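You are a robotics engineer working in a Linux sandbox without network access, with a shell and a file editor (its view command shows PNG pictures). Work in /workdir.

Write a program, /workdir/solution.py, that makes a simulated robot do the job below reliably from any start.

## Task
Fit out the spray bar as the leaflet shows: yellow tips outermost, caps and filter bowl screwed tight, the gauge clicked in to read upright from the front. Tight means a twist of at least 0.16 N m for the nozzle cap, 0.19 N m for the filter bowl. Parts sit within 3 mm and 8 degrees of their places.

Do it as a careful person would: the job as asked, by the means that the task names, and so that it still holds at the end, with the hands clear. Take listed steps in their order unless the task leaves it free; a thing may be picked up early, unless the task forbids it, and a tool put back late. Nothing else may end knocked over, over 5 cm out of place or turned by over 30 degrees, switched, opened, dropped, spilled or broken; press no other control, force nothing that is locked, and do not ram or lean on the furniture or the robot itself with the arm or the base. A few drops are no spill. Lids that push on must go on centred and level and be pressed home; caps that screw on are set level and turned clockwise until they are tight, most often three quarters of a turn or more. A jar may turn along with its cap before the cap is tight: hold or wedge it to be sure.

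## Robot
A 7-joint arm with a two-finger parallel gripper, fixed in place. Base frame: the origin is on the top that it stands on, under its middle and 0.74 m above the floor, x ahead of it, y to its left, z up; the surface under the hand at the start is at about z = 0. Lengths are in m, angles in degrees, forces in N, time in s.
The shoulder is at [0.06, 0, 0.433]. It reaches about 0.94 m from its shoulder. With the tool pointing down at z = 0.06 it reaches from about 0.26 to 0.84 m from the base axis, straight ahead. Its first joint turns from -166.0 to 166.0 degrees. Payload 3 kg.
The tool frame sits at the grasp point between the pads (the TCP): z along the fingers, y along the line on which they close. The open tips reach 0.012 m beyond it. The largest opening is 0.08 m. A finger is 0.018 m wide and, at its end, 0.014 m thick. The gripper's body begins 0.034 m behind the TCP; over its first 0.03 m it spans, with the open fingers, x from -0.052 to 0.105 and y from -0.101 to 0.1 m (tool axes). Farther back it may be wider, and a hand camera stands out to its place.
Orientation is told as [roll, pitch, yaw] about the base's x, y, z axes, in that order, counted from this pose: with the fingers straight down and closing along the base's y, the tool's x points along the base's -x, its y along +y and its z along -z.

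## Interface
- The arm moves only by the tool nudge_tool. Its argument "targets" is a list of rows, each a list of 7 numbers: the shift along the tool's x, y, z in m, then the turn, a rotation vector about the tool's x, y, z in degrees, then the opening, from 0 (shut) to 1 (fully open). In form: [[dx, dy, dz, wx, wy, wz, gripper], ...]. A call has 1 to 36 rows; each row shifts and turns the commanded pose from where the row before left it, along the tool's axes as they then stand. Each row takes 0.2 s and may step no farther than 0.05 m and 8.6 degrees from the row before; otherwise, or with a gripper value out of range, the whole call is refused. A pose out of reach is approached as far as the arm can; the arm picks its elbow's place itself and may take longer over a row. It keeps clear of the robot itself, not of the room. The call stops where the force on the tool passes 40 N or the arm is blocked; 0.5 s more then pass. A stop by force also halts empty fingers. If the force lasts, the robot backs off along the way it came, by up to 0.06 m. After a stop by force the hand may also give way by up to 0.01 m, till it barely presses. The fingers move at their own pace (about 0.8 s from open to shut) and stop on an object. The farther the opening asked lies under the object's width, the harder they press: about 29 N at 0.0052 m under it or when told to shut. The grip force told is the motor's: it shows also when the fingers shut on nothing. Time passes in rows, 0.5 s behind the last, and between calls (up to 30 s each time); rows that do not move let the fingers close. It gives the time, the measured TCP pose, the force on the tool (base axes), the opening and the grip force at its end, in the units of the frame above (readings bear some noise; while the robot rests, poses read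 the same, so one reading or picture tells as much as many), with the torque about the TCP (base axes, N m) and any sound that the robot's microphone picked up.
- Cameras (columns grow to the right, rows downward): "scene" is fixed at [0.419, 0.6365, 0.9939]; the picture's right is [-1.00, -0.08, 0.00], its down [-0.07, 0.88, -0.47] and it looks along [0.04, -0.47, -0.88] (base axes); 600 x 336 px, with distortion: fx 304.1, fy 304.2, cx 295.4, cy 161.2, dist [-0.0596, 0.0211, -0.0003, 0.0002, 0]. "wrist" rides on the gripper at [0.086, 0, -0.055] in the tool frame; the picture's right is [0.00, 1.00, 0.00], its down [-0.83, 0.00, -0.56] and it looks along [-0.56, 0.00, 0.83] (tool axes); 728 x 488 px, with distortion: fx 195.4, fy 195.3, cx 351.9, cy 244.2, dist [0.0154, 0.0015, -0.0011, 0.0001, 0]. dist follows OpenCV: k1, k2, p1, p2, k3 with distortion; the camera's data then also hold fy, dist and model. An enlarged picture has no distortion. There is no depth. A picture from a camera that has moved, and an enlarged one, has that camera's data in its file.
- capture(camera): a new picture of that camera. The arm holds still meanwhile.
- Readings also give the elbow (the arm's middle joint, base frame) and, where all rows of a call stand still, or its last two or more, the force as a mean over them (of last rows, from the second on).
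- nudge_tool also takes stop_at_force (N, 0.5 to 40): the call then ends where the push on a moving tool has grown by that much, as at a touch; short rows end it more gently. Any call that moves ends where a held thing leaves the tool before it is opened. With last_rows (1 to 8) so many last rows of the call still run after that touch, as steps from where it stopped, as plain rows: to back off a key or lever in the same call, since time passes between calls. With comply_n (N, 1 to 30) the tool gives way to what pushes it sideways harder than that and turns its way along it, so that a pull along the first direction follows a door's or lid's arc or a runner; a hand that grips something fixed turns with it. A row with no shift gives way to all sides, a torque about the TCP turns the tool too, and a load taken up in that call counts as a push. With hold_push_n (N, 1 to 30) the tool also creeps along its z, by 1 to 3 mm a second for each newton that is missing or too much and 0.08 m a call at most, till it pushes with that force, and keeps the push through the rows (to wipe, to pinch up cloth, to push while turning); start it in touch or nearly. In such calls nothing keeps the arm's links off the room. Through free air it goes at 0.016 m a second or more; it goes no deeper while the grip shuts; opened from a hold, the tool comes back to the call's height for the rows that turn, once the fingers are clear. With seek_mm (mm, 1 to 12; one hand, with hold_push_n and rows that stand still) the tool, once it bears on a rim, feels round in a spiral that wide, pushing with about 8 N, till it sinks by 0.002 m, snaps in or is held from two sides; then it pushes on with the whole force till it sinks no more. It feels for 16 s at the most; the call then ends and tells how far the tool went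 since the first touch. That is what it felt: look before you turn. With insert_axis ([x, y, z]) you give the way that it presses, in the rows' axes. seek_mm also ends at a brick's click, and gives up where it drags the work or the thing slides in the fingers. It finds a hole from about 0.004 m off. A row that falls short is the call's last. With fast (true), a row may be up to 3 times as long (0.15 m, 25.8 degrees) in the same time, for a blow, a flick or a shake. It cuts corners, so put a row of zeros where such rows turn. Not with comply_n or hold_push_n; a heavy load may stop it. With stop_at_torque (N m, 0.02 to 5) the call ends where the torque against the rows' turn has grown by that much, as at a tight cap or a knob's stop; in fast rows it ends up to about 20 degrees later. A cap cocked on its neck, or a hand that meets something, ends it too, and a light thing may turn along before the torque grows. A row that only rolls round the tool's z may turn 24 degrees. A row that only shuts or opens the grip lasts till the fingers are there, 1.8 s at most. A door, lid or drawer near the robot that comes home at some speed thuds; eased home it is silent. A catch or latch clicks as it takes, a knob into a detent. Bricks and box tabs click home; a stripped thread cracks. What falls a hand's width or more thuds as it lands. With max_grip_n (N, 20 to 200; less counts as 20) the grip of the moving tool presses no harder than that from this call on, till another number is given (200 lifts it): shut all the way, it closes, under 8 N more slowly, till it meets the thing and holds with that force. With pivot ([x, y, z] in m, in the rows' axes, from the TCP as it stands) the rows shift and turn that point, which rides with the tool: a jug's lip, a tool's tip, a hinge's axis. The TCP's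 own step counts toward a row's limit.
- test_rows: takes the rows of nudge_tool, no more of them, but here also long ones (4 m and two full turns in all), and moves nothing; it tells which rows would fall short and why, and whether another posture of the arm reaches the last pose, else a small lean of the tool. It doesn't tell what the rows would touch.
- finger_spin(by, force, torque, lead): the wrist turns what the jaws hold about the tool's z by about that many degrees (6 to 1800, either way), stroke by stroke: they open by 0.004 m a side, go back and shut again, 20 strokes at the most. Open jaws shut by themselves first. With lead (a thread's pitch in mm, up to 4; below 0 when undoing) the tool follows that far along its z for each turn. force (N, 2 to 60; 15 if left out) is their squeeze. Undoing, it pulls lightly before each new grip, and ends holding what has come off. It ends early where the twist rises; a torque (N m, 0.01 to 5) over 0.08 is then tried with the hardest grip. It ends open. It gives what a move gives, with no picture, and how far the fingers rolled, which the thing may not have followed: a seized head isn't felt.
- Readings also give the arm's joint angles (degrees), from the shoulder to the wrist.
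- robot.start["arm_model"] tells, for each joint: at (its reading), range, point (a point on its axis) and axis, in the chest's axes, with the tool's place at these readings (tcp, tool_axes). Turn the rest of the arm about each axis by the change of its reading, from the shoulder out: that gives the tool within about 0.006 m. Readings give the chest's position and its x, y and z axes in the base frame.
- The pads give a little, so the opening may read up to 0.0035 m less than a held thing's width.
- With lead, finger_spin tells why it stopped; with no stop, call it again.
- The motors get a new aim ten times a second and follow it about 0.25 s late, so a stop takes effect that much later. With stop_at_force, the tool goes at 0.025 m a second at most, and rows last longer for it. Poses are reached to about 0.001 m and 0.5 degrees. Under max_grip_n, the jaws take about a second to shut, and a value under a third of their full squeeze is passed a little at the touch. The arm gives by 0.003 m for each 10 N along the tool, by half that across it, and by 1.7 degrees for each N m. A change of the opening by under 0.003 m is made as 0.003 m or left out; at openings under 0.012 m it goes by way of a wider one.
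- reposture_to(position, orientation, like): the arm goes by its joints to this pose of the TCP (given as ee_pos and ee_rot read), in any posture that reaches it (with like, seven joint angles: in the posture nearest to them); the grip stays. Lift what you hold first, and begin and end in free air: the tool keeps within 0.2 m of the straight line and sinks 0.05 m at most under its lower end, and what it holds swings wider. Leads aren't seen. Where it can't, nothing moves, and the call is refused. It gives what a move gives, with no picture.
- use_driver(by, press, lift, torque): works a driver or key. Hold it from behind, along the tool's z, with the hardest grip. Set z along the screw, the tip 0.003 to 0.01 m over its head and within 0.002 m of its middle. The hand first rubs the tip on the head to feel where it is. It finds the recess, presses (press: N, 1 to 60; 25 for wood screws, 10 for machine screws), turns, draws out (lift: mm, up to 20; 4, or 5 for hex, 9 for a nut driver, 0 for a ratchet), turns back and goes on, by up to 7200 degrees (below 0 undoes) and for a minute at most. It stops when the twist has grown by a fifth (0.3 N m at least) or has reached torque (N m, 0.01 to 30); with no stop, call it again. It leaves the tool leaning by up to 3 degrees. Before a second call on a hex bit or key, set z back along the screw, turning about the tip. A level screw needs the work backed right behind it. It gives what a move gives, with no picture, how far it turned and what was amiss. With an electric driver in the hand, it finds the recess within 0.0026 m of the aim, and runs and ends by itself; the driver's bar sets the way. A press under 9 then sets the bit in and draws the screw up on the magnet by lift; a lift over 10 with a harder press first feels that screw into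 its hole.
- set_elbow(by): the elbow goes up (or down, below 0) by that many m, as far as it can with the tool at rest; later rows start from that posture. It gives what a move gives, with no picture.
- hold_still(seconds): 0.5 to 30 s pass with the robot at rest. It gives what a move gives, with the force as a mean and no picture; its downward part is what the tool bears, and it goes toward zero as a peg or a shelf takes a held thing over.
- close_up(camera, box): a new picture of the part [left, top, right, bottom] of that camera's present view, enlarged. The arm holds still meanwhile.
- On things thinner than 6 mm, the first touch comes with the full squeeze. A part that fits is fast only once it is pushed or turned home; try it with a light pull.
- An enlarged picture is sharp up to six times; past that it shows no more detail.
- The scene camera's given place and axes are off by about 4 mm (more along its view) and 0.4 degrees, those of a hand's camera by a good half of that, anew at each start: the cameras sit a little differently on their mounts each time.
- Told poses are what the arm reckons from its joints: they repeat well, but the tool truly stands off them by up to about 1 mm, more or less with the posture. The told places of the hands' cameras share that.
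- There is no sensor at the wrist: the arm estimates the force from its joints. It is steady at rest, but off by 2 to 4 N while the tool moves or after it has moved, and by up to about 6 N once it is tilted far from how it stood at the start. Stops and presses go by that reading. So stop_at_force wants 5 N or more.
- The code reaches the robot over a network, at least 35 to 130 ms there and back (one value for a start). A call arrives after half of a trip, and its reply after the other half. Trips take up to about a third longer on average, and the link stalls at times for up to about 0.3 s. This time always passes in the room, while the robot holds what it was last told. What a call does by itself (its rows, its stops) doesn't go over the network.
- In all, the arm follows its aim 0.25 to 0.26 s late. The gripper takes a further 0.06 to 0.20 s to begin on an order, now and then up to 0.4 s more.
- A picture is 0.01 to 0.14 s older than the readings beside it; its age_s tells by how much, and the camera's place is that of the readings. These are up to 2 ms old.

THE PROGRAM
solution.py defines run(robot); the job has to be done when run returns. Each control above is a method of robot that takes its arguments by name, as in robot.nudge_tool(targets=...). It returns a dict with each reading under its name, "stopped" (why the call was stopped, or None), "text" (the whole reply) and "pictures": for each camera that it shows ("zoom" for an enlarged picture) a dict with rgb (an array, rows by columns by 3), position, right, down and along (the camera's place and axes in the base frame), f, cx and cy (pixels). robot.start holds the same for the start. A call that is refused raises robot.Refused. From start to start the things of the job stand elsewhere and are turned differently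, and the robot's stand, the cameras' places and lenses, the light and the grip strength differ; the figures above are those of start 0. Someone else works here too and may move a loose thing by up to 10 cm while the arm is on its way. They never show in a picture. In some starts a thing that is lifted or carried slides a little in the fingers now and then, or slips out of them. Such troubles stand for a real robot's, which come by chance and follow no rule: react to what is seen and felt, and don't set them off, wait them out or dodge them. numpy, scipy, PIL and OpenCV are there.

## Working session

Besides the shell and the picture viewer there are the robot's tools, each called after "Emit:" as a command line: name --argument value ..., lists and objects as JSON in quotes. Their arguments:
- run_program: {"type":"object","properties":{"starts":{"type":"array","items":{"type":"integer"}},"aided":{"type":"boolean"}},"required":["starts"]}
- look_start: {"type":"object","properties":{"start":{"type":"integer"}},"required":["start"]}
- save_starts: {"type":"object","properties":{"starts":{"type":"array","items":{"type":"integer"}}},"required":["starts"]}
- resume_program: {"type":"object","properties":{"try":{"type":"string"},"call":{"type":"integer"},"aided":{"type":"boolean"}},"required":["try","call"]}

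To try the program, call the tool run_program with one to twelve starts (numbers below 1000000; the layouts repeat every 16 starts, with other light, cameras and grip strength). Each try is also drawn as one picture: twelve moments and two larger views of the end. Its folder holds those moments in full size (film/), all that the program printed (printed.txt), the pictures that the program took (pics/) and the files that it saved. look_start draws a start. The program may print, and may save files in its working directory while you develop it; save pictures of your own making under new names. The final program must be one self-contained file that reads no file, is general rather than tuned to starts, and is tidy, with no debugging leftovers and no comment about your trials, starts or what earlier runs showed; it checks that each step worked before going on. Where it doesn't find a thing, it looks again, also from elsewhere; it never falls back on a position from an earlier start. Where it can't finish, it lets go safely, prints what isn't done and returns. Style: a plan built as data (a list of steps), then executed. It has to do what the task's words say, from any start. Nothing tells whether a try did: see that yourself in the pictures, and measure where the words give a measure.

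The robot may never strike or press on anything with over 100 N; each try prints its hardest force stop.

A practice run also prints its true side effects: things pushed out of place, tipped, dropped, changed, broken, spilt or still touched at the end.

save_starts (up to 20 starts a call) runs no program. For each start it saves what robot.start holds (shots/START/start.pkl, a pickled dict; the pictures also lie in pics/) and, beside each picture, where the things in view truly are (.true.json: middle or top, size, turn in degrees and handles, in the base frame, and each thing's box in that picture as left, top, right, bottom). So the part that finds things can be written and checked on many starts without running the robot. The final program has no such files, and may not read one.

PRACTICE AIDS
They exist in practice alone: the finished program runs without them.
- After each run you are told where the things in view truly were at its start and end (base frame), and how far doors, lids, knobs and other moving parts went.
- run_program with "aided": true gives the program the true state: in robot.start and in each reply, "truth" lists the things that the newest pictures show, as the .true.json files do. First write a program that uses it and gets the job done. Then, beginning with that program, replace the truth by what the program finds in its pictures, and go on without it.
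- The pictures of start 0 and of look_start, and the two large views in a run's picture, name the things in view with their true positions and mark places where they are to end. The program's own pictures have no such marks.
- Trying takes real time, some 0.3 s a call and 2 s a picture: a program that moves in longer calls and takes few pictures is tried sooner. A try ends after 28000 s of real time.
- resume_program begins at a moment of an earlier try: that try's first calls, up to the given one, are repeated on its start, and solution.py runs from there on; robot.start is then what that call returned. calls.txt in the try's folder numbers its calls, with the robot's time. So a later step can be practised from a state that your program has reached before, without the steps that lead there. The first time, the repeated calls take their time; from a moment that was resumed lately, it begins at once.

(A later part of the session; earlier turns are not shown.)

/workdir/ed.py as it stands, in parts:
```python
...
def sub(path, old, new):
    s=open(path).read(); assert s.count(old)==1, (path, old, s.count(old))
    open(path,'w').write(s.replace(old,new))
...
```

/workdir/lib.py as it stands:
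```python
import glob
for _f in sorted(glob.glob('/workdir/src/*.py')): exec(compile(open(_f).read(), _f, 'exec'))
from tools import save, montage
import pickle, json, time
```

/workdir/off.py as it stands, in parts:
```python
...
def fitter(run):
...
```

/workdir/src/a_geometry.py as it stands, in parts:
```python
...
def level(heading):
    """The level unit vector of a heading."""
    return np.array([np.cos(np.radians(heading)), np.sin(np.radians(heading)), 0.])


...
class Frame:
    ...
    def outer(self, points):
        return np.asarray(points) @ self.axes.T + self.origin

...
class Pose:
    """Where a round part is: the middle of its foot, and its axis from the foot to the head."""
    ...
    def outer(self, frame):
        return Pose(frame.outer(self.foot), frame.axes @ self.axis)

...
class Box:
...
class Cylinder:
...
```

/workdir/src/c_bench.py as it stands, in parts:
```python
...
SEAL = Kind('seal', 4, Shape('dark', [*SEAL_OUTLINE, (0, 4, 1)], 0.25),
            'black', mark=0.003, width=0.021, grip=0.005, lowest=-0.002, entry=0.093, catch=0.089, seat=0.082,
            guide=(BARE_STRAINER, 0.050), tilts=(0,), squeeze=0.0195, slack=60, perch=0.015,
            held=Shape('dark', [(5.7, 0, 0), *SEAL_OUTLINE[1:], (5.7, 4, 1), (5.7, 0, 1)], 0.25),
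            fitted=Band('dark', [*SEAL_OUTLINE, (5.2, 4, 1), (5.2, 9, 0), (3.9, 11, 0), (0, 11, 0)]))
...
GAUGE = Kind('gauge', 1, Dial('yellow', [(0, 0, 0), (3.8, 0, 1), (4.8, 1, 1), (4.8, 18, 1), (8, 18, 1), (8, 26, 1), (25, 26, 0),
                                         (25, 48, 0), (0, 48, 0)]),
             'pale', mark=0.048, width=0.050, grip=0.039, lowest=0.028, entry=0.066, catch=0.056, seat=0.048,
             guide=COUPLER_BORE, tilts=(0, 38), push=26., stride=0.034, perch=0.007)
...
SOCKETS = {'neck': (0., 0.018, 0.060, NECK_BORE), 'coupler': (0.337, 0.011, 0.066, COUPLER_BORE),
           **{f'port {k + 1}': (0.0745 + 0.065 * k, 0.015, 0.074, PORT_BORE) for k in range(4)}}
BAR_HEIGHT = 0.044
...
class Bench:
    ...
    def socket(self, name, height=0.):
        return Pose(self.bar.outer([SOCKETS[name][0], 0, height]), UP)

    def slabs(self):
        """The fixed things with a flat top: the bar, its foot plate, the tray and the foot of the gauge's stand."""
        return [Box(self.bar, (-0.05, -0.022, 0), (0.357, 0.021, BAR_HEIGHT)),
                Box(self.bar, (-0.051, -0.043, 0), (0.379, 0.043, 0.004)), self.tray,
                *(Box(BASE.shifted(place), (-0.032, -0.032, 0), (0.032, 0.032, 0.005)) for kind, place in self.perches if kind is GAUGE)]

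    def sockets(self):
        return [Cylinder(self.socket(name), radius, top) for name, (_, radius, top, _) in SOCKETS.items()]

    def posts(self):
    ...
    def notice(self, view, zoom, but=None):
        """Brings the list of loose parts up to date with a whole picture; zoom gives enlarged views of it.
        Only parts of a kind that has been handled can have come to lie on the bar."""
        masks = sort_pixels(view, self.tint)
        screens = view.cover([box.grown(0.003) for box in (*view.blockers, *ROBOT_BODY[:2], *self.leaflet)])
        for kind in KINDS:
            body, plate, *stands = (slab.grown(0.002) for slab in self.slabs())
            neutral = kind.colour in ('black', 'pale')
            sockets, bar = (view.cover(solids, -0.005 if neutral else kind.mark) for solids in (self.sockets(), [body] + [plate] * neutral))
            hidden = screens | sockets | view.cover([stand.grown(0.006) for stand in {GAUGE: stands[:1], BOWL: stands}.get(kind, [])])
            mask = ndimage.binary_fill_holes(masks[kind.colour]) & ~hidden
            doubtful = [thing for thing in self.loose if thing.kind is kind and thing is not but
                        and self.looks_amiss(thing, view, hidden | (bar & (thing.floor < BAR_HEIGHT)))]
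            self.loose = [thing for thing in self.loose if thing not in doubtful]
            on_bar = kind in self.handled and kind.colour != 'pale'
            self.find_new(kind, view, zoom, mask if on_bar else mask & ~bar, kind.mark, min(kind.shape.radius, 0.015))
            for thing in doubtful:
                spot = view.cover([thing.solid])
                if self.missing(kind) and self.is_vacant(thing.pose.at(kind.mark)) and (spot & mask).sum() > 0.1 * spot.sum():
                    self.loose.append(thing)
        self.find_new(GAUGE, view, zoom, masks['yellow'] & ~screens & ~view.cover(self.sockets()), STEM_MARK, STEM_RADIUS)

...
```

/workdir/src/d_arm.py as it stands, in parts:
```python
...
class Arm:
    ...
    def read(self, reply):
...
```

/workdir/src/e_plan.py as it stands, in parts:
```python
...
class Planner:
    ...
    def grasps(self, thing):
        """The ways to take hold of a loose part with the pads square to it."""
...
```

```bash
cd /workdir && cat src/f_work.py | tail -n +331
```

```text
            self.let_go()
        rests = kind.resting_poses(pose.at(kind.mark), kind.mark)
        bench.loose.append(Thing(kind, max(rests, key=lambda rest: rest.axis @ pose.axis)))
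        bench.notice(arm.look(), arm.look)

    def let_go(self):
        self.arm.set_opening(opening_for(self.load.kind, self.load.askew))
        self.load = None

    # ---- putting it on the bar

    def way_to_socket(self, socket):
        """The way to the socket for the part as it is held, or None."""
        load, kind = self.load, self.load.kind
        if load.askew or load.tries >= TRIES or (kind.torque and abs(upright_lean(load.held)) > 3) or (kind is GAUGE and load.needle is None):
            return None
        seat = self.bench.socket(socket, kind.seat)
        goals = [self.seating_frame(heading, seat) for heading in (HEADINGS[:1] if kind is GAUGE else HEADINGS)]
        ways = self.planner.placings(kind, socket, goals, load.points, self.peek(goals[0], socket)) \
            or self.planner.placings(kind, socket, goals, load.points)
        return min(ways, key=self.cost_of, default=None)

    def peek(self, goal, socket):
        """How far the part has to hover beyond its socket for the camera to see what it goes onto."""
        kind, (shape, height) = self.load.kind, self.load.kind.guide
        shown = shape.z[1:][shape.coloured]
        guide = Cylinder(self.bench.socket(socket, height + shown.min()), shape.radius, np.ptp(shown)).skin(1)
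        for peek in np.arange(0, 0.05, 0.005):
            hover = goal.shifted(UP * (kind.entry - kind.seat + 0.016) + np.cross(goal.axes[:, 1], UP) * peek)
            rays = np.linspace(self.arm.mount.origin, hover.inner(guide), 40).reshape(-1, 3)
            if Thing(kind, self.load.held).solid.distance(rays).min() > 0:
                break
        return peek

    def seating_frame(self, heading, seat):
        """The tool's frame with which the part in it has the pose of the seat."""
        axes = upright_axes(self.load.held, heading)
        axes = turn(UP * -self.misturn(axes)) @ axes
        return Frame(seat.foot - axes @ self.load.held.foot, axes)

    def misturn(self, axes):
        """With these tool axes: by how much a dial in the hand is turned from reading upright."""
        if self.load.needle is None:
            return 0.
        return (bearing(axes @ self.load.needle) - bearing(self.bench.bar.axes[:, 0]) - NEEDLE_AT_REST + 180) % 360 - 180

    def find_seat(self, kind, socket):
        """Where the part's foot belongs, by a look at what it goes onto."""
        shape, height = kind.guide
        expected = self.bench.socket(socket, height)
        pose, likeness = self.measure(shape, expected, 0.003, (0, 0, 0), 0.0005)
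        if likeness < 0.5 or np.linalg.norm(pose.foot - expected.foot) > 0.004:
            pose = expected
        return Pose(np.r_[pose.foot[:2], kind.seat], UP)

    def put(self, socket, way):
        """Puts the part on and checks it. One that has left the hand over its socket is checked as well."""
        kind = self.load.kind
        seat, fast = self.bench.socket(socket, kind.seat), not kind.torque
        self.load.tries += 1
        self.tried.append(way.goal)
        self.arm.heard = ''
        try:
            with self.visit(way):
                self.measure_load()
                seat = self.find_seat(kind, socket)
                self.insert(way, seat)
                fast = fast or self.screw()
                self.let_go()
        except Trouble:
            if (self.load and self.is_holding()) or np.linalg.norm(self.arm.tool.origin - way.goal.origin - way.hover) > 0.02:
                raise
            self.load = None
        self.check_seat(Thing(kind, seat, socket), fast)

    def insert(self, way, seat):
        """Brings the part down onto its seat. If it stops on a rim, the arm feels round for the way in."""
        arm, kind = self.arm, self.load.kind
        goal = self.seating_frame(way.heading, seat)
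        if angle_between(goal.axes[:, 2], way.goal.axes[:, 2]) > (3 if kind.torque else 6):
            raise Trouble(f'the {kind.name} has turned in the fingers')
        arm.reach(goal.shifted(way.lift), 0.008)
        self.check_grip()
        arm.move(goal.shifted(UP * (kind.catch - kind.seat)), 0.003, stop_at_force=kind.push)
        if self.push_down(goal, kind.push) > kind.catch - kind.seat:
            arm.call('nudge_tool', targets=[[0.] * 6 + [arm.opening / 0.08]] * 3, hold_push_n=8, seek_mm=4,
                     insert_axis=(-UP @ arm.tool.axes).tolist())
            self.check_grip()
            if self.push_down(goal, kind.push) > kind.catch - kind.seat:
                if kind is CAP and self.load.tries > 1:  # a cap looks alike from both ends
                    self.load.held = Pose(self.load.held.at(CAP.shape.height), -self.load.held.axis)
                raise Trouble(f'the {kind.name} does not go into place')

    def push_down(self, goal, force):
        """Goes down to a frame, or until something has borne the force twice at one height. Gives the height left."""
        arm = self.arm
        for _ in range(4):
            before = arm.tool.origin[2]
            deepest = Frame(np.r_[arm.aim.origin[:2], goal.origin[2] - 0.001 - ARM_GIVE * force], goal.axes)
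            if not arm.move(deepest, 0.0012, stop_at_force=force) or before - arm.tool.origin[2] < 0.0005:
                break
        return arm.tool.origin[2] - goal.origin[2]

    def screw(self):
        """Turns a part until the twist is reached and it turns no farther. Tells whether it has run down its thread."""
        arm, turned = self.arm, 0
        while turned < 3 * THREAD_LENGTH:
            stopped = arm.call('finger_spin', by=1440, force=15 if turned < THREAD_LENGTH - 300 else 30,
                               torque=self.load.kind.torque, lead=THREAD_LEAD)
            rolled = abs(arm.reply['fingers rolled'])
            turned += rolled
            if 'twist' in str(stopped) and (rolled < 10 or turned > THREAD_LENGTH + 200):
                return turned > THREAD_LENGTH / 2
            if rolled < 10:
                break
        return False

    def unscrew(self):
        for _ in range(3):
            self.arm.call('finger_spin', by=-1800, force=30, torque=2 * self.load.kind.torque, lead=-THREAD_LEAD)
            if self.arm.gap < self.load.kind.width + 0.002:
                break
        self.arm.set_opening(self.load.kind.squeeze)

    # ---- checking it

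    def check_seat(self, thing, fast):
        """Looks at a part that was put on, if in doubt again from above. One that isn't in its place is pressed home,
        or else counts as loose."""
        kind = thing.kind
        placed, seen = self.judge(thing)
        for other in [] if placed else self.ways_onto(thing):
            with self.visit(other):
                placed, seen = self.judge(thing)
        if kind is SEAL and not placed:
            placed = self.lift_off(thing)
        elif not kind.torque and (not placed or (kind is GAUGE and 'snap' not in self.arm.heard)):
            placed = self.press_home(thing)
        if not (placed and fast):
            self.bench.loose += [seen] if seen and kind is not SEAL else []
            raise Trouble(f'the {kind.name} is not in its place')
        self.bench.fitted.append(replace(thing, pose=self.bench.socket(thing.socket, kind.seat)))

    def judge(self, thing):
        """Whether a part on the bar shows where it belongs, and the part as it was seen, if at all."""
        pose, likeness = self.measure(thing.shape, thing.pose, 0.003, (3, 3, 0))
        off = pose.foot - thing.pose.foot
        placed = likeness > (0.45 if thing.kind.torque else 0.8) and angle_between(pose.axis, UP) < 8 \
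            and np.hypot(*off[:2]) < 0.005 and abs(off[2]) < 0.0045
        return placed, replace(thing, pose=pose) if likeness > 0.45 else None

    def ways_onto(self, thing):
        """The best way, if there is any, to set the fingertips on top of a part on the bar."""
        goals = [Frame(thing.pose.at(thing.kind.shape.height + FINGER_TIPS), tool_axes(heading)) for heading in HEADINGS]
        return self.planner.ways(goals, 0.016, 0.03, opening_for(thing.kind), self.bench.obstacles(thing.pose))[:1]

    def press_home(self, thing):
        """Presses a part down with the fingertips. Tells whether they end where its top belongs."""
        for way in self.ways_onto(thing):
            with self.visit(way):
                self.arm.set_opening(thing.kind.stride)
                return abs(self.push_down(way.goal.shifted(UP * -0.002), thing.kind.push + 5) - 0.002) < 0.0025
        return False

    def lift_off(self, seal):
        """Takes a seal that hangs askew on the strainer's knob to the bench; pressing would only jam it.
        Tells whether it has dropped into its place instead."""
        hanging, strainer = Thing(SEAL, Pose(seal.pose.at(0.006), UP)), self.bench.socket(seal.socket, STRAINER.seat)
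        goals = [grasp_frame(SEAL, hanging.pose, tool_axes(*angles)) for angles in lattice(HEADINGS, LEANS)]
        ways = self.planner.placings(SEAL, seal.socket, goals)
        for _ in range(4 * bool(ways)):
            way = min(ways, key=self.cost_of)
            self.tried.append(way.goal)
            with self.visit(way):
                if self.judge(seal)[0]:
                    return True
                if self.measure(BARE_STRAINER, strainer, 0.003)[1] > 0.9:
                    break
                self.arm.set_opening(opening_for(SEAL, askew=True))
                self.arm.move(way.goal, 0.003, stop_at_force=7)
                self.close_on(hanging, askew=True)
            if self.load:
                self.set_down()
        return False

    def inspect(self, socket):
        """Looks whether the parts that were put on a socket are still there, unless a loose one covers them."""
        bench = self.bench
        if any(thing.socket == socket for thing in bench.loose):
            return
        for thing in [thing for thing in reversed(bench.fitted) if thing.socket == socket]:
            for way in self.ways_onto(thing):
                with self.visit(way):
                    if self.judge(thing)[1]:
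                        return
                bench.fitted.remove(thing)

    # ---- one step of the plan

    def pending(self):
        done = [(thing.kind, thing.socket) for thing in self.bench.fitted] if self.bench else []
        return [step for step in PLAN if step not in done]

    def fit(self, kind, socket):
        """Takes a part and puts it on, by way of the bench if it needs another grip, for as long as there is hope.
        Leaves off if an earlier step has come undone."""
        self.tried, troubles = [], Counter()
        for _ in range(20):
            try:
                if not self.load:
                    if troubles:
                        self.inspect(socket)
                    if self.pending()[0] != (kind, socket):
                        return
                    self.search(kind)
                    self.take(*self.choose(kind, socket))
                way = self.load.kind is kind and self.way_to_socket(socket)
                if way:
                    return self.put(socket, way)
                self.set_down()
            except Trouble as trouble:
                troubles[str(trouble)] += 1
                if troubles[str(trouble)] > 7:
                    raise
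                self.recover()
        raise Trouble(max(troubles, key=troubles.get, default=f'the {kind.name} could not be gripped the right way'))

    def recover(self):
        """Lets things come to rest and, with an empty hand, looks at what lies under it."""
        self.arm.call('hold_still', seconds=2.)
        if self.load and not self.is_holding():
            self.load = None
        if not self.load:
            with suppress(Trouble):
                self.look_at(self.arm.tool.origin, 0.22)

    def retire(self):
        """Puts down whatever the hand still holds and takes the hand up, clear of the bench."""
        with suppress(Trouble):
            if self.load and self.is_holding():
                self.set_down()
            self.load = None
            if self.planner:
                self.travel(*self.lookout(bearing(self.arm.tool.origin), 0.36, 0.36))


def run(robot):
    fitter, reason = Fitter(robot), 'parts keep coming off'
    try:
        fitter.survey()
        for _ in range(2 * len(PLAN)):
            if fitter.pending():
                fitter.fit(*fitter.pending()[0])
    except Trouble as trouble:
        reason = trouble
    fitter.retire()
    if fitter.pending():
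        print(f'Stopped because {reason}. Not done:', ', '.join(f'{kind.name} on {socket}' for kind, socket in fitter.pending()))
```

```bash
cd /workdir && cat src/e_plan.py
```

```text
# ---------------------------------------------------------------- planning

HEADINGS, LEANS = np.arange(0, 360, 10), np.arange(-90, 71, 10)
TRAVEL_LAYER = Box(BASE, (-2, -2, -1), (2, 2, 0.048))


def hand_points(gap, pitch):
    """Points on the hand's body and on its fingers, in the tool frame."""
    return (np.vstack([box.skin(pitch) for box in HAND_BODY]),
            np.vstack([box.skin(pitch / 2) for box in finger_boxes(gap)]))


def room(origins, axes, points, obstacles, floor=0.):
    """For each pose of the tool: how far the points that ride with it stay from the obstacles, if over the floor."""
    nearest, span = np.full(len(origins), 0.05), np.linalg.norm(points, axis=1).max()
    placed = points @ axes.transpose(0, 2, 1) + origins[:, None]
    for obstacle in obstacles:
        near = (obstacle.distance(origins) < span + nearest) & (nearest > floor)
        if near.any():
            nearest[near] = np.minimum(nearest[near], obstacle.distance(placed[near]).min(1))
    return nearest


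def pad_reach(direction):
    """How far a pad reaches from its middle along a direction of the tool frame."""
    return np.abs(direction[..., ::2]) @ PAD_HALF[::2]


def grasp_frame(kind, pose, axes, floor=0.):
    """The tool's frame for holding a part with given tool axes, with the pads clear of the floor.
    A flat part on the floor is taken near the lowest corner of the pads."""
    upside_down = pose.axis[2] < -0.9
    middle = pose.at(kind.waist[0] + 0.004 if upside_down else max(kind.grip, kind.lowest + pad_reach(pose.axis @ axes)))
    corner = axes[:, ::2] @ (-np.sign(axes[2, ::2].round(1)) * PAD_HALF[::2])
    middle[2] = max(middle[2], floor + 0.0012 - corner[2])
    if pose.at(kind.waist.mean())[2] < floor + 0.005:
        middle[:2] -= 0.7 * corner[:2]
    return Frame(middle - axes @ PAD_MIDDLE, axes)


def bite(thing, origins, axes):
    """For each pose of the tool: how far inside both pads the part's waist comes to lie."""
    kind, pose = thing.kind, thing.pose
    aside = unit(axes[:, :, 1] - (axes[:, :, 1] @ pose.axis)[:, None] * pose.axis) * kind.width / 2
    line = pose.at(np.linspace(*kind.waist, 12)[:, None])
    depths = [PAD_HALF - np.abs((line + (side * aside - origins)[:, None]) @ axes - PAD_MIDDLE) for side in (-1, 1)]
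    return np.min(depths, -1).max(-1).min(0)


def opening_for(kind, askew=False):
    return 2 * kind.shape.radius + 0.011 + 0.006 * askew


def between_pads(held):
    """The pose, in the tool frame, into which the closing fingers bring a part."""
    return Pose(held.foot * (1, 0, 1), unit(held.axis * (1, 0, 1)))


def upright_lean(held):
    """The tool's lean at which a held part stands upright."""
    return np.degrees(np.arctan2(-held.axis[0], -held.axis[2]))


def upright_axes(held, heading):
    """Tool axes near a heading with which a held part stands upright."""
    axes = tool_axes(heading, upright_lean(held))
    return turn(np.degrees(np.cross(axes @ held.axis, UP))) @ axes


def shortest_path(postures, is_free):
    """The indices that lead from the first posture to the second on free straight lines, or None."""
    steps = np.abs(postures[:, None] - postures) * (1, 1.5, 1, 1.5, 0.5, 0.5, 0.2)
    lengths, checked = np.linalg.norm(steps, axis=2) + 15, set()
    for _ in range(400):
        total, before = dijkstra(lengths, indices=1, return_predecessors=True)
        if np.isinf(total[0]):
            break
        path = [0]
        while path[-1] != 1:
            path.append(before[path[-1]])
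        for a, b in set(zip(path, path[1:])) - checked:
            line = np.linspace(postures[a], postures[b], int(np.abs(postures[a] - postures[b]).max() / 2) + 3)
            if not (is_free(line[::6]).all() and is_free(line).all()):
                lengths[a, b] = lengths[b, a] = np.inf
                break
            checked.add((a, b))
        else:
            return path
    return None


@dataclass
class Way:
    """How the hand gets to a goal: it hovers in a posture, goes straight to a point over the goal, then down."""
    goal: Frame
    lift: np.ndarray
    hover: np.ndarray
    posture: np.ndarray
    cost: float
    index: int
    askew: bool = False

    @property
    def heading(self):
        return bearing(self.goal.axes[:, 1]) - 90


class Planner:
    def __init__(self, arm, bench):
        self.arm, self.bench, self.model = arm, bench, arm.model
        self.chance = np.random.default_rng(0)

    def clearances(self, origins, axes, lifts, hovers, gap, obstacles, load=None):
        """The least room that the hand, and its load above the goal, have along each way."""
        body, fingers = hand_points(gap, 0.014)
        least = np.full(len(origins), 0.05)
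        for shift, loaded in ((0 * lifts, False), (lifts, False), *((lifts + (hovers - lifts) * k / 4, True) for k in range(1, 5))):
            free = least > 0
            if free.any():
                at, turned = (origins + shift)[free], axes[free]
                riders = np.vstack([fingers, load]) if loaded and load is not None else fingers
                least[free] = np.minimum(least[free], np.minimum(room(at, turned, body, [self.bench.top] + obstacles),
                                                                 room(at, turned, riders, obstacles)))
        return least

    def posture_costs(self, postures):
        margin = np.minimum(postures - self.model.low, self.model.high - postures)
        stretched = np.maximum(62 - postures[:, 3], 0)
        return (np.maximum(14 - margin, 0) ** 2).sum(1) / 100 + (stretched / 14) ** 2 + np.abs(postures[:, [2, 4]]).sum(1) / 200

    def solve(self, origins, axes, postures, obstacles):
        """Postures near the given ones for poses of the tool, and their costs: infinite where they won't do."""
        postures, reached = self.model.inverse(origins, axes, postures)
        links = self.model.link_clearance(postures, [self.bench.top] + obstacles)
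        costs = self.posture_costs(postures) + np.maximum(1 - links / 0.03, 0)
        return postures, np.where(reached & (links > 0.003) & (postures[:, 3] > 28), costs, np.inf)

    def postures(self, origins, axes, obstacles, floor=0.):
        """The postures for those poses of the tool that leave room for the hand: the pose's index, posture and cost."""
        indices = np.flatnonzero(room(origins, axes, hand_points(0, 0.06)[0], [self.bench.top] + obstacles, floor) > floor)
        if not len(indices):
            return indices, np.zeros((0, 7)), np.zeros(0)
        seeds = self.model.seeds(origins[indices], axes[indices])
        indices = np.repeat(indices, seeds.shape[1])
        postures, costs = self.solve(origins[indices], axes[indices], seeds.reshape(-1, 7), obstacles)
        return tuple(array[np.isfinite(costs)] for array in (indices, postures, costs))

    def ways(self, goals, lift, rise, gap, obstacles, load=None, peek=0.):
        """The free ways to the goals, best first. The hand hovers by rise over a goal and by peek beyond it,
        or back along the fingers, and comes down the last stretch by lift."""
        origins, axes = np.array([goal.origin for goal in goals]), np.array([goal.axes for goal in goals])
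        indices, postures, costs = self.postures(origins, axes, obstacles)
        options = []
        for index in np.unique(indices):
            _, across, along = axes[index].T
            if abs(across[2]) < 0.1:
                options.append((index, UP * rise + np.cross(across, UP) * peek))
            if 0.4 < -along[2] < 0.99 and not peek:
                options.append((index, UP * lift + along * (rise - lift) / along[2]))
        if not options:
            return []
        chosen, hovers = map(np.array, zip(*options))
        spare = self.clearances(origins[chosen], axes[chosen], UP * lift + 0 * hovers, hovers, gap, obstacles, load)
        option, row = np.nonzero((chosen[:, None] == indices) & (spare[:, None] > 0.0015))
        if not len(row):
            return []
        indices, hovers, spare = chosen[option], hovers[option], spare[option]
        postures, hover_costs = self.solve(origins[indices] + hovers, axes[indices], postures[row], obstacles)
        aside = np.abs((bearing(axes[indices, :, 1]) - bearing(origins[indices] - self.model.shoulder) + 90) % 360 - 180)
        costs = np.maximum(costs[row], hover_costs) + 3 * np.maximum(1 - spare / 0.012, 0) ** 2 + aside / 500 + np.hypot(*hovers[:, :2].T)
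        found = {}
        for k in np.argsort(costs)[:np.isfinite(costs).sum()]:
            found.setdefault(indices[k], Way(goals[indices[k]], UP * lift, hovers[k], postures[k], costs[k], indices[k]))
        return list(found.values())

    def approaches(self, thing, goals, obstacles, askew=False):
        """The ways to the goals, from where the fingers hover well over a loose part."""
        rise = max(0.084, thing.solid.skin(1)[:, 2].max() + 0.035) - np.median([goal.origin[2] for goal in goals])
        rise = max(rise, 0.072 - min(thing.pose.foot[2], 0.015))
        lift = {GAUGE: 0.024, SEAL: 0.01}.get(thing.kind, 0. if askew else 0.004)
        return self.ways(goals, lift, rise, opening_for(thing.kind, askew), obstacles)

    def grasps(self, thing):
        """The ways to take hold of a loose part with the pads square to it."""
        kind, pose = thing.kind, thing.pose
        if pose.is_lying:
            turns = lattice(bearing(pose.axis) + np.array([0, 180]), np.arange(-60, 41, 4))
        else:
            turns = lattice(HEADINGS, np.arange(-60, 41, 10))
        goals = [grasp_frame(kind, pose, tool_axes(*angles), thing.floor) for angles in turns]
        rims = kind.shape.rims(pose)
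        goals = [goal for goal in goals if clearance(goal.inner(rims), HAND_BODY).min() > 0.003]
        return self.approaches(thing, goals, self.bench.obstacles(pose, thing.floor))

    def pinches(self, thing):
        """The ways to get a part out of a tight corner, with the hand askew to it. Heading, lean, roll and
        the part's place on the pads are varied round those that leave the most room and hold it best."""
        thing.settle()
        kind, pose, ways = thing.kind, thing.pose, []
        obstacles = self.bench.obstacles(pose)
        trials = lattice(np.arange(0, 360, 8), np.arange(-66, 41, 6), np.arange(-32, 33, 8), [0], [0], [0])
        for spread in (1, 0.8, 0.6, 0.45, 0.3, 0.2, 0.15, 0):
            axes = turn(trials[:, :1] * UP) @ turn(trials[:, 1:2] * (0, -1, 0)) @ TOOL_DOWN @ turn(trials[:, 2:3] * (1, 0, 0))
            origins = pose.at(kind.waist.mean()) - axes @ PAD_MIDDLE + trials[:, 3:]
            skews, bites = np.abs(axes[:, :, 1] @ pose.axis), bite(thing, origins, axes)
            rows = np.flatnonzero((skews < 0.6) & (bites > 0.003))
            indices, _, costs = self.postures(origins[rows], axes[rows], obstacles, -0.02)
            strain = np.full(len(trials), np.inf)
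            np.minimum.at(strain, rows[indices], costs)
            rows = np.flatnonzero(np.isfinite(strain))
            if not len(rows):
                return []
            points = np.vstack(hand_points(opening_for(kind, True), 0.005 + 0.012 * spread))
            spare = np.minimum(room(origins[rows], axes[rows], points, [self.bench.top, thing.solid, *obstacles], -0.02), 0.008)
            aside = np.abs(((pose.at(kind.waist.mean()) - origins[rows]) * axes[rows, :, 1]).sum(1))
            flaws = (0.004 * skews[rows] + 0.2 * aside - np.minimum(2 * spare, 0.005 + 0.2 * spare)
                     - 0.8 * np.minimum(bites[rows], 0.007)) / MM + 0.3 * strain[rows]
            best = np.argsort(flaws)[:40]
            rows, flaws, spare = rows[best], flaws[best], spare[best]
            if spread < 0.5:
                ways += [replace(way, askew=True, cost=way.cost + flaws[way.index]) for way in
                         self.approaches(thing, list(map(Frame, origins[rows], axes[rows])), obstacles, True) if spare[way.index] > 0.001]
            changes = self.chance.normal(0, spread, (25, len(rows), 6)) * (4, 4, 4, 0.003, 0.003, 0.003)
            trials = np.vstack([trials[rows], *(trials[rows] + changes)])
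        return ways

    def placings(self, kind, socket, goals, load=None, peek=0.):
        """The ways to bring a part to its socket with the tool at one of the goals."""
        way_in = kind.entry - kind.seat
        return self.ways(goals, way_in + 0.004, way_in + 0.016, opening_for(kind),
                         self.bench.obstacles(self.bench.socket(socket)), load, peek)

    def free_spots(self, kind, near):
        """Places on the bench where a part can stand and be taken from straight above, the handiest first."""
        spots = patch(np.arange(-0.3, 0.8, 0.02), np.arange(-0.7, 0.7, 0.02))
        reach = np.linalg.norm((spots - self.model.shoulder)[:, :2], axis=1)
        spots = spots[self.bench.holds(spots[:, :2], 0.08) & (reach > 0.31) & (reach < 0.66)]
        obstacles = self.bench.obstacles()
        low = clearance(spots + UP * 0.01, obstacles) - kind.shape.radius
        high = clearance(spots + UP * 0.09, [*self.bench.leaflet, *self.bench.walls(), *ROBOT_BODY])
        costs = np.linalg.norm(spots - near, axis=1) + 8 * np.maximum(0.08 - low, 0) + 4 * np.maximum(0.16 - high, 0)
        chosen = []
        for spot in spots[np.argsort(costs)][np.sort(costs) < 1.2]:
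            if len(chosen) < 8 and all(np.linalg.norm(spot - other) > 0.06 for other in chosen):
                chosen.append(spot)
        return chosen

    def route(self, posture, load, refused):
        """Postures that lead from the arm's to the given one on free straight lines of the joints.
        They keep off the beginnings of the refused stretches."""
        points = np.vstack([*hand_points(self.arm.gap, 0.03), *([] if load is None else [load])])
        obstacles = self.bench.obstacles()

        def spare(postures):
            tcp, axes, _, _ = self.model.forward(postures)
            return tcp, np.minimum(room(tcp, axes, points, obstacles + [TRAVEL_LAYER]),
                                   self.model.link_clearance(postures, obstacles + [self.bench.top]))

        ends = np.array([self.arm.posture, posture])
        end_points, end_room = spare(ends)

        def is_free(postures):
            tcp, free = spare(postures)
            needed = (end_room - 0.003 + 0.15 * np.linalg.norm(tcp[:, None] - end_points, axis=2)).min(1)
            for start, end in refused:
                barrier = start + unit(end - start) * min(10, np.linalg.norm(end - start) / 2)
                free[np.linalg.norm(postures - barrier, axis=1) < 0.9 * np.linalg.norm(barrier - start)] = -1
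            return free > np.minimum(needed, 0.02)

        for scatter in (0, 25, 70):
            nodes = self.waypoints(ends, scatter)
            nodes = np.vstack([ends, nodes[is_free(nodes)]])
            path = shortest_path(nodes, is_free)
            if path:
                return nodes[path[1:]]
        raise Trouble('the arm has no free route')

    def waypoints(self, ends, scatter):
        """Postures above two given ones and between them, and a number that are scattered round each."""
        tcp, axes, _, _ = self.model.forward(ends)
        raised = [self.model.inverse(tcp + UP * rise, axes, ends) for rise in (0.025, 0.06, 0.12, 0.2)]
        high = self.model.seeds(tcp, axes)[:, 0] * (1, 0, 0, 0, 0, 0, 1) + (0, -12, 0, 132, 0, 56, 0)
        blends = [np.linspace(*(ends + (high - ends) * share), 4) for share in (0.06, 0.12, 0.2, 0.35, 0.6, 1)]
        blends += [ends + (high - ends) * (0, share, 0, share, 0, 0, 0) for share in (0.5, 1)]
        blends += list(ends + (high - ends) * self.chance.random((scatter, 2, 7)) + self.chance.normal(0, 15, (scatter, 2, 7)))
        nodes = np.vstack([postures[reached] for postures, reached in raised] + blends)
        return np.clip(nodes, self.model.low + 3, self.model.high - 3)
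```

```bash
cd /workdir && sed -n 1,130p src/b_vision.py && cat src/d_arm.py | sed -n 75,177p
```

```text
# ---------------------------------------------------------------- pictures

# Mixes of log red, green and blue that make a colour stand out against the bench.
CHANNELS = {
    'red': (1., -1., 0.),
    'yellow': (0.7, 0.3, -1.),
    'blue': (-0.7, -0.3, 1.),
    'green': (-0.8, 1., -0.2),
    'dark': (-1 / 3, -1 / 3, -1 / 3),
    'light': (1 / 3, 1 / 3, 1 / 3),
    'pale': (1.2, -1.8, 1.2),
}


class View:
    """A picture, the frame of its camera (right, down, along) and the boxes of the hand that are in its way."""

    def __init__(self, picture, camera, blockers=()):
        self.camera, self.blockers, self.channels = camera, list(blockers), {}
        self.focal = np.array([picture['f'], picture.get('fy', picture['f'])])
        self.centre = np.array([picture['cx'], picture['cy']])
        self.dist = np.array(picture.get('dist', np.zeros(5)), float)
        self.size = np.array(picture['rgb'].shape[1::-1])
        self.log = np.log(cv2.GaussianBlur(picture['rgb'].astype(np.float32), (0, 0), 0.7) + 8)

    def project(self, points):
        local = self.camera.inner(points)
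        depth = np.maximum(local[..., 2], 1e-3)
        x, y = np.clip(local[..., 0] / depth, -5, 5), np.clip(local[..., 1] / depth, -5, 5)
        k1, k2, p1, p2, k3 = self.dist
        r2 = x * x + y * y
        gain = 1 + r2 * (k1 + r2 * (k2 + r2 * k3))
        bent = [x * gain + 2 * p1 * x * y + p2 * (r2 + 2 * x * x), y * gain + 2 * p2 * x * y + p1 * (r2 + 2 * y * y)]
        return np.stack(bent, -1) * self.focal + self.centre

    def shows(self, points, margin=0.001):
        pixels = self.project(points)
        shown = ((pixels > 3) & (pixels < self.size - 4)).all(-1) & (self.camera.inner(points)[..., 2] > 0.01)
        for box in self.blockers:
            shown &= ~box.hides(self.camera.origin, points, margin)
        return shown

    def pixels_per_metre(self, point):
        return self.focal[0] / self.camera.inner(point)[2]

    def channel(self, name):
        if name not in self.channels:
            self.channels[name] = self.log @ np.float32(CHANNELS[name])
        return self.channels[name]

    def point_at(self, pixel, height):
        """The point of that height which a pixel shows."""
        lens = np.array([[self.focal[0], 0, self.centre[0]], [0, self.focal[1], self.centre[1]], [0, 0, 1]])
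        way = self.camera.axes @ np.r_[cv2.undistortPoints(np.array([[pixel]], float), lens, self.dist).ravel(), 1]
        return self.camera.origin + way * (height - self.camera.origin[2]) / min(way[2], -0.05)

    def cover(self, solids, above=-0.005):
        """The pixels that the solids cover, as far as they stand above a height."""
        mask = np.zeros(self.size[::-1], np.uint8)
        for solid in solids:
            points = solid.skin(0.02)
            points = points[(self.camera.inner(points)[:, 2] > 0.015) & (points[:, 2] > above)]
            if len(points) > 2:
                cv2.fillConvexPoly(mask, cv2.convexHull(np.round(self.project(points)).astype(np.int32)), 1)
        return mask > 0


def sample(image, pixels):
    return ndimage.map_coordinates(image, [pixels[..., 1], pixels[..., 0]], order=1, mode='nearest')


def find_edges(view, image, points, tangents, outward, reach):
    """For points of a contour: the steepest outward fall of the image nearby, as pixels, normals and strengths."""
    pixels = view.project(points)
    normals = unit(view.project(points + 1e-5 * tangents) - pixels)[:, ::-1] * (1, -1)
    normals *= np.sign(((view.project(points + 1e-5 * outward) - pixels) * normals).sum(1))[:, None]
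    steps = np.arange(-reach - 1.5, reach + 1.6, 0.5)
    profile = sample(image, pixels[:, None] + steps[:, None] * normals[:, None])
    fall = profile[:, :-4] + profile[:, 1:-3] - profile[:, 3:-1] - profile[:, 4:]
    steps = steps[2:-2]
    best = (fall * (1 - 0.3 * (steps / reach) ** 2))[:, 1:-1].argmax(1) + 1
    before, peak, after = (fall[np.arange(len(best)), best + k] for k in (-1, 0, 1))
    offset = steps[best] + 0.5 * np.clip(0.5 * (before - after) / np.minimum(before - 2 * peak + after, -1e-6), -1, 1)
    return pixels + offset[:, None] * normals, normals, peak / 2


def solve(residuals, count):
    """One Gauss-Newton step from zero."""
    now = residuals(np.zeros(count))
    slopes = np.stack([(residuals(step) - now) / 1e-3 for step in np.eye(count) * 1e-3], 1)
    return -np.linalg.lstsq(slopes, now, rcond=None)[0]


class Shape:
    """A solid of revolution. Its outline is a list of (radius, height, coloured) in mm, where coloured
    tells whether the stretch that ends there stands out in the channel. Where the flanks mirror
    their surroundings, the rims alone make the contour."""

    def __init__(self, channel, outline, contrast=0.12, flanks=True):
        table = np.array(outline, float)
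        self.channel, self.contrast, self.flanks = channel, contrast, flanks
        self.r, self.z, self.coloured = table[:, 0] * MM, table[:, 1] * MM, table[1:, 2] > 0
        self.radius, self.height = self.r.max(), self.z.max()

    def lowest_point(self, pose):
        return pose.foot[2] + (self.z * pose.axis[2] - self.r * np.hypot(*pose.axis[:2])).min()

    def rims(self, pose):
        """Points round all corners of the outline."""
        return np.vstack([Cylinder(Pose(pose.at(z), pose.axis), r, 0).skin(1) for r, z in zip(self.r, self.z)])

    def looks_coloured(self, eye, points):
        """Whether the rays from the eye through the points first meet a coloured stretch (all in own axes)."""
        way = points - eye
        nearest, coloured = np.full(len(points), np.inf), np.zeros(len(points), bool)
        with np.errstate(all='ignore'):
            for r0, z0, r1, z1, flag in zip(self.r, self.z, self.r[1:], self.z[1:], self.coloured):
                if z0 == z1:
                    t = (z0 - eye[2]) / way[:, 2]
                    r = np.linalg.norm(eye[:2] + t[:, None] * way[:, :2], axis=1)
                    hits = [(t, (r - r0) * (r - r1) <= 0)]
                else:
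                    slope = (r1 - r0) / (z1 - z0)
                    start, gain = r0 + slope * (eye[2] - z0), slope * way[:, 2]
                    a = (way[:, :2] ** 2).sum(1) - gain ** 2
                    b = way[:, :2] @ eye[:2] - start * gain
                    root = np.sqrt(b * b - a * (eye[:2] @ eye[:2] - start ** 2))
                    hits = [(t, (eye[2] + t * way[:, 2] - z0) * (eye[2] + t * way[:, 2] - z1) <= 0)
                            for t in ((-b - root) / a, (-b + root) / a)]
        self.aim, self.opening = self.tool, min(self.gap, 0.08)
        self.lens = robot.start['pictures']['wrist']
        self.told_mount = self.mount = self.tool.inverse() @ self.told_camera(self.lens)

    def read(self, reply):
        self.reply = reply
        axes = Rotation.from_euler('xyz', reply['ee_rot'], degrees=True).as_matrix() @ TOOL_DOWN
        self.tool = Frame(np.array(reply['ee_pos']), axes)
        self.posture, self.gap = np.array(reply['joint angles']), reply['finger_gap']
        self.heard += str(reply.get('heard') or '')
        self.lost_hold |= 'left the tool' in str(reply['stopped'])
        return reply['stopped']

    def call(self, control, **arguments):
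        """Runs a control that leaves the tool wherever it ends."""
        stopped = self.read(getattr(self.robot, control)(**arguments))
        self.aim = self.tool
        return stopped

    def move(self, goal, step=0.03, opening=None, rest=0, **options):
        """Moves the tool along a straight line. Gives the reason if it was stopped."""
        if opening is not None:
            self.opening = opening
        shift = goal.origin - self.aim.origin
        twist = Rotation.from_matrix(self.aim.axes.T @ goal.axes).as_rotvec(degrees=True)
        count = int(max(1, np.ceil(np.linalg.norm(shift) / step), np.ceil(np.linalg.norm(twist) / 6)))
        grip = float(np.clip(self.opening / 0.08, 0, 1))
        rows = [[*(shift / count @ self.aim.axes @ turn(twist * k / count)).tolist(), *(twist / count).tolist(), grip]
                for k in range(count)] + [[0.] * 6 + [grip]] * rest
        for first in range(0, len(rows), 36):
            stopped = self.read(self.robot.nudge_tool(targets=rows[first:first + 36], **options))
            if stopped:
                self.aim = self.tool
                return stopped
        strayed = np.linalg.norm(self.tool.origin - goal.origin) > 1.3 * MM
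        self.aim = self.tool if strayed else goal
        return None

    def reach(self, goal, step=0.03):
        """A move through free air that has to arrive."""
        for _ in range(3):
            stopped = self.move(goal, step)
            if stopped and 'left the tool' not in stopped:
                raise Trouble(f'the arm was stopped ({stopped})')
            if self.aim is goal:
                return
        if np.linalg.norm(self.tool.origin - goal.origin) > 3 * MM:
            raise Trouble('the arm fell short')

    def set_opening(self, opening, **options):
        self.move(self.aim, opening=opening, **options)

    def swing(self, goal, posture, splits=3):
        """Goes to a pose by the joints; in halves, if the whole is refused. Tells whether the arm got there."""
        angles = Rotation.from_matrix(goal.axes @ TOOL_DOWN).as_euler('xyz', degrees=True)
        try:
            stopped = self.call('reposture_to', position=goal.origin.tolist(), orientation=angles.tolist(),
                                like=posture.tolist())
        except self.robot.Refused:
            halfway = (self.posture + posture) / 2
            return splits > 0 and self.swing(self.model.frames(halfway[None])[0], halfway, splits - 1) \
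                and self.swing(goal, posture, splits - 1)
        if stopped or np.linalg.norm(self.tool.origin - goal.origin) > 5 * MM:
            raise Trouble(f'the arm did not arrive ({stopped})')
        self.aim = goal
        return True

    @staticmethod
    def told_camera(picture):
        axes = np.stack([picture['right'], picture['down'], picture['along']], 1)
        return Frame(np.array(picture['position']), Rotation.from_matrix(axes).as_matrix())

    def picture(self, point=None, width=None):
        """The wrist camera's whole picture, or one enlarged to show that width around a point."""
        self.read(self.robot.hold_still(seconds=0.5))
        if point is None:
            return self.robot.capture(camera='wrist')['pictures']['wrist']
        whole = View(self.lens, self.tool @ self.mount)
        zoom = np.clip(whole.size[1] / (width * whole.pixels_per_metre(point)), 1.2, 6)
        half = whole.size / zoom / 2
        middle = np.clip(whole.project(point), half, whole.size - half)
        box = [int(edge) for edge in (*(middle - half), *(middle + half))]
        return self.robot.close_up(camera='wrist', box=box)['pictures']['zoom']

    def blockers(self, tool):
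        return [Box(tool @ box.frame, box.low, box.high) for box in finger_boxes(self.gap) + HAND_BODY[:1]]

    def look(self, point=None, width=None):
        picture = self.picture(point, width)
        tool = self.told_camera(picture) @ self.told_mount.inverse()
        view = View(picture, tool @ self.mount, self.blockers(tool))
        view.tool = tool
        return view

    def calibrate(self, pictures, views):
        """Finds the camera's true place from pictures of the open fingers, and corrects the views taken so far."""
        mount, quality = fit_mount(pictures, self.told_mount)
        if quality < 0.5:
            raise Trouble('the fingers were not seen clearly')
        self.mount = mount
        for view in views:
            view.camera = view.tool @ mount
```

```bash
cd /workdir && cat build.sh ed.py off.py x_drop.py x_seal.py tr.sh t36.py; grep -n "sockets()" src/*.py dev_*.py off.py
```

```text
#!/bin/sh
# build.sh            -> dev build (logs);  build.sh extra.py -> dev build with an extra file;  build.sh final -> clean build
cd /workdir
if [ "$1" = final ]; then cat src/*.py > solution.py; else cat src/*.py dev_common.py dev_wrap.py "$@" > solution.py; fi
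python -m py_compile solution.py
A,B,C,D,E,F=[f'/workdir/src/{x}.py' for x in 'a_geometry b_vision c_bench d_arm e_plan f_work'.split()]
W='/workdir/dev_wrap.py'
def sub(path, old, new):
    s=open(path).read(); assert s.count(old)==1, (path, old, s.count(old))
    open(path,'w').write(s.replace(old,new))
def between(path, a, b, new):
    """replaces from a up to (not including) b"""
    s=open(path).read(); assert s.count(a)==1, (a, s.count(a)); i=s.index(a); j=s.index(b,i+1) if b else len(s)
    open(path,'w').write(s[:i]+new+s[j:])
"""offline planner harness: fitter('runs/X') -> Fitter with the surveyed bench"""
from lib import *
class Stub:
    Refused=Exception
    def __init__(s,start): s.start=start
def fitter(run):
    d=pickle.load(open(run+'/bench.pkl','rb'))
    f=Fitter(Stub(d['start'])); b=Bench.__new__(Bench)
    b.tint=d['tint']; b.bar=Frame(**d['bar']); b.top,b.tray,*b.leaflet=[Box(Frame(**fr),lo,hi) for fr,lo,hi in d['boxes']]
    L=b.leaflet[1].frame; b.leaflet=[Box(L @ Frame(np.zeros(3), turn([-30, 0, 0])), (-0.215, -0.003, 0), (0.215, 0.008, 0.31)),Box(L, (-0.215, 0, 0), (0.215, 0.196, 0.003))]
    K={k.name:k for k in KINDS}
    b.loose=[Thing(K[n],Pose(**p)) for n,p in d['loose']]; b.fitted=[]; b.doubted=[]; b.handled=set()
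    b.perches=[(K[n],p) for n,p in d['perches']] if 'perches' in d else [(t.kind,t.pose.foot*(1,1,0)) for t in b.loose if t.kind.perch]
    for t in b.loose: t.floor=.005*bool(t.kind.perch)
    f.bench=b; f.planner=Planner(f.arm,b); return f
R=lambda x,n=0: np.round(np.asarray(x,float),n).tolist()
def fw(x): return f"h{x.heading%360:.0f} l{np.degrees(np.arctan2(-x.goal.axes[2,0],-x.goal.axes[2,2])):.0f} hov{R(x.hover*1e3)} c{x.cost:.2f} q{R(x.posture)}"
def near(f,x,y): return min(f.bench.loose,key=lambda t:np.linalg.norm(t.pose.foot[:2]-(x,y)))
# dev: every part of DROPS is dropped once, and has to be used afterwards
DROPS = KINDS
_S = dict(todo=None, hidden=[], step=None, rng=None)
_fit0, _travel0, _at0 = Fitter.fit, Fitter.travel, Bench.at_hand
def _fitx(self, kind, socket):
    if _S['rng'] is None: _S['rng'] = np.random.default_rng(int(abs(self.bench.tint[0]) * 1e7) % 100000)
    if _S['step'] != (kind, socket):
        _S.update(step=(kind, socket), hidden=[], todo=_S['rng'].choice(['lift', 'carry', 'carry']) if kind in DROPS else None)
    try: return _fit0(self, kind, socket)
    except Trouble as t:
        print('FAILED', kind.name, socket, t); _T['tap'].note('!! TROUBLE in FAILED', kind.name, t)
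        self.retire()
        PLAN[:] = [s for s in PLAN if s[1] != socket or s not in self.pending()]
def _drop(f, where):
    arm = f.arm; _S['todo'] = None
    _S['hidden'] = [t.pose.foot for t in f.bench.loose if t.kind is f.load.kind]
    _T['tap'].note('!! TROUBLE in DROPTEST', where, f.load.kind.name, _R(arm.tool.origin * 1e3))
    keep = arm.opening
    arm.set_opening(min(.08, f.load.kind.width + .008)); arm.lost_hold = True; arm.set_opening(keep)
    raise Trouble('dropped')
def _travelx(f, goal, posture):
    arm, rng = f.arm, _S['rng']
    if f.load and _S['todo'] == 'lift':
        with suppress(Trouble): arm.reach(Frame(arm.aim.origin + UP * .01, turn(rng.normal(0, 6, 3)) @ arm.aim.axes))
        _drop(f, 'lift')
    if f.load and _S['todo'] == 'carry':
        route = np.vstack([arm.posture, f.planner.route(posture, f.load.points, [])])
        x = rng.uniform(.05, .95) * (len(route) - 1); k = int(x)
        part = np.vstack([route[1:k + 1], route[k] + (route[k + 1] - route[k]) * (x - k)])
        for fr, q in zip(arm.model.frames(part), part): arm.swing(fr, q)
        with suppress(Trouble): arm.reach(Frame(arm.aim.origin + UP * .01, turn(rng.normal(0, 6, 3)) @ arm.aim.axes))
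        _drop(f, 'carry')
    _travel0(f, goal, posture)
def _atx(b, kind):
    return [t for t in _at0(b, kind) if all(np.linalg.norm(t.pose.foot - h) > .006 for h in _S['hidden'])]
Fitter.fit, Fitter.travel, Bench.at_hand = _fitx, _travelx, _atx
PLAN[:] = [(k, f'port {p}') for p in (1, 2, 3, 4) for k in (STRAINER, SEAL)] + [(YELLOW_TIP, 'port 1'), (BLUE_TIP, 'port 2')]
DROPS = (SEAL,)
#!/bin/sh
# tr.sh runs/X... : troubles per run
for r in "$@"; do echo "== $r $(tail -1 $r/printed.txt | cut -c1-110)"; awk '/^[0-9]+ /{n=$1} /> fit /{step=$0; sub(/.*fit /,"",step)} /!! TROUBLE/{t=$0; sub(/.*TROUBLE in /,"",t); print "  " n, step, substr(t,1,90)} /> set_down/{print "  " n, step, "set_down"} /> (press_home|lift_off)/{print "  " n, $3} /left the tool/{print "  " n, "DROP in", $2} /REFUSED/{print "  " n, "refused"}' $r/log.txt | awk '{k=$0; sub(/^ *[0-9]+/,"",k); if(k==p){c++} else {if(c>0)print "     x" c+1; c=0; print}; p=k} END{if(c>0)print "     x" c+1}'; done
import re,glob,sys,numpy as np
rows={}
for r in sorted(sum((glob.glob(g) for g in sys.argv[1:]),[])):
    L=open(r+'/log.txt').read().split('\n'); kind=None; i=0
    for i,l in enumerate(L):
        m=re.search(r'> fit \((.*) (port \d|neck|coupler)\)',l)
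        if m: kind=m.group(1).split()[-1]
        if '# > put' in l:
            seg=[]
            for x in L[i+1:]:
                if '# > ' in x and 'screw' not in x: break
                seg.append(x)
            ml=[x for x in seg if '# measure_load' in x]; lo=[x for x in seg if '# locate' in x]; pd=[x for x in seg if '# push_down' in x]
            if not(ml and lo): continue
            def d(x):
                m=re.search(r'TRUE (\w+) d\[(.*?)\]',x); return np.array(eval(m.group(2))) if m else np.full(3,np.nan)
            like=lambda x: float(re.search(r' ([0-9.]+)\) TRUE| ([0-9.]+)\)$',x).group(1) or 0) if re.search(r' ([0-9.]+)\) TRUE',x) else np.nan
            e=d(ml[0])-d(lo[0])
            rows.setdefault(kind,[]).append((np.hypot(*e[:2]),like(lo[0]),float(pd[0].split('->')[1].split()[0])*1e3 if pd else np.nan,like(lo[1]) if len(lo)>1 else np.nan,float(re.search(r'lean (\S+)',ml[0]).group(1)),r[5:]))
for k,v in rows.items():
    a=np.array([x[:5] for x in v]); print(k,len(v))
    for j,n in enumerate(('lat err','guide like','left mm','check like')):
        c=np.sort(a[:,j][~np.isnan(a[:,j])])
        if len(c): print('   ',n,np.round(c[:4],2),'med',np.round(np.median(c),2),np.round(c[-5:],2))
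src/c_bench.py:249:        solids = [*self.sockets(), *self.posts(), *(thing.solid for thing in self.loose + self.fitted + self.doubted)]
src/c_bench.py:317:            sockets, bar = (view.cover(solids, -0.005 if neutral else kind.mark) for solids in (self.sockets(), [body] + [plate] * neutral))
src/c_bench.py:329:        self.find_new(GAUGE, view, zoom, masks['yellow'] & ~screens & ~view.cover(self.sockets()), STEM_MARK, STEM_RADIUS)
src/f_work.py:109:            sightings += self.sight_sockets()
```

```bash
cd /workdir && python - <<'E'
from ed import *
sub(C,"""        return [Box(self.bar, (-0.05, -0.022, 0), (0.357, 0.021, BAR_HEIGHT)),""","""        return [Box(self.bar, (-0.025, -0.022, 0), (0.357, 0.021, BAR_HEIGHT)),""")
sub(C,"""    def sockets(self):
        return [Cylinder(self.socket(name), radius, top) for name, (_, radius, top, _) in SOCKETS.items()]
""","""    def fittings(self):
        \"\"\"The sockets on top of the bar and the hose barb at its end.\"\"\"
        barb = Cylinder(Pose(np.array([-0.052, 0, 0.022]), level(0)).outer(self.bar), 0.011, 0.027)
        return [barb, *(Cylinder(self.socket(name), radius, top) for name, (_, radius, top, _) in SOCKETS.items())]
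""")
s=open(C).read().replace('self.sockets()','self.fittings()').replace('sockets, bar = (view','fittings, bar = (view').replace('screens | sockets |','screens | fittings |')
open(C,'w').write(s)
E
./build.sh x_drop.py x_seal.py && cat > t45.py <<'E'
from off import *
import glob,time
for r in sorted(glob.glob('runs/034*')+glob.glob('runs/033*')):
    try: f=fitter(r)
    except Exception as e: print(r,e); continue
    out=[]
    for t in f.bench.loose:
        if t.kind in (SEAL,GAUGE):
            w=f.planner.grasps(t); out.append(f"{t.kind.name[0]}{len(w)}:{w[0].cost:.2f}" if w else 'none')
    print(r,out)
E
time python t45.py
```

```text
runs/033_start2 ['s273:0.05', 'g18:0.25']
runs/034_start10 ['g282:0.01', 's198:0.03']
runs/034_start11 ['s295:0.03', 'g132:0.11']
runs/034_start12 ['s273:0.03', 's295:0.03', 's298:0.03', 's230:0.02', 'g42:0.13']
runs/034_start13 ['s230:0.03', 's210:0.03', 's268:0.03', 'g187:0.01']
runs/034_start14 ['s231:0.03', 's269:0.03', 's214:0.03', 's120:0.12', 'g248:0.26']
runs/034_start15 ['s240:0.04', 's276:0.04', 's293:0.04', 's223:0.04', 'g20:0.29']
runs/034_start2 ['g18:0.26']
runs/034_start4 ['s290:0.03', 's286:0.02', 's212:0.02', 's301:0.03', 'g8:0.25']
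runs/034_start8 ['s198:0.04', 's236:0.04', 's169:0.09', 'g259:0.09']
runs/034_start9 ['g46:0.12']
real	1m39.182s
user	1m28.904s
sys	0m10.341s
```

```bash
cd /workdir && ./build.sh
```

```text
(no output)
```

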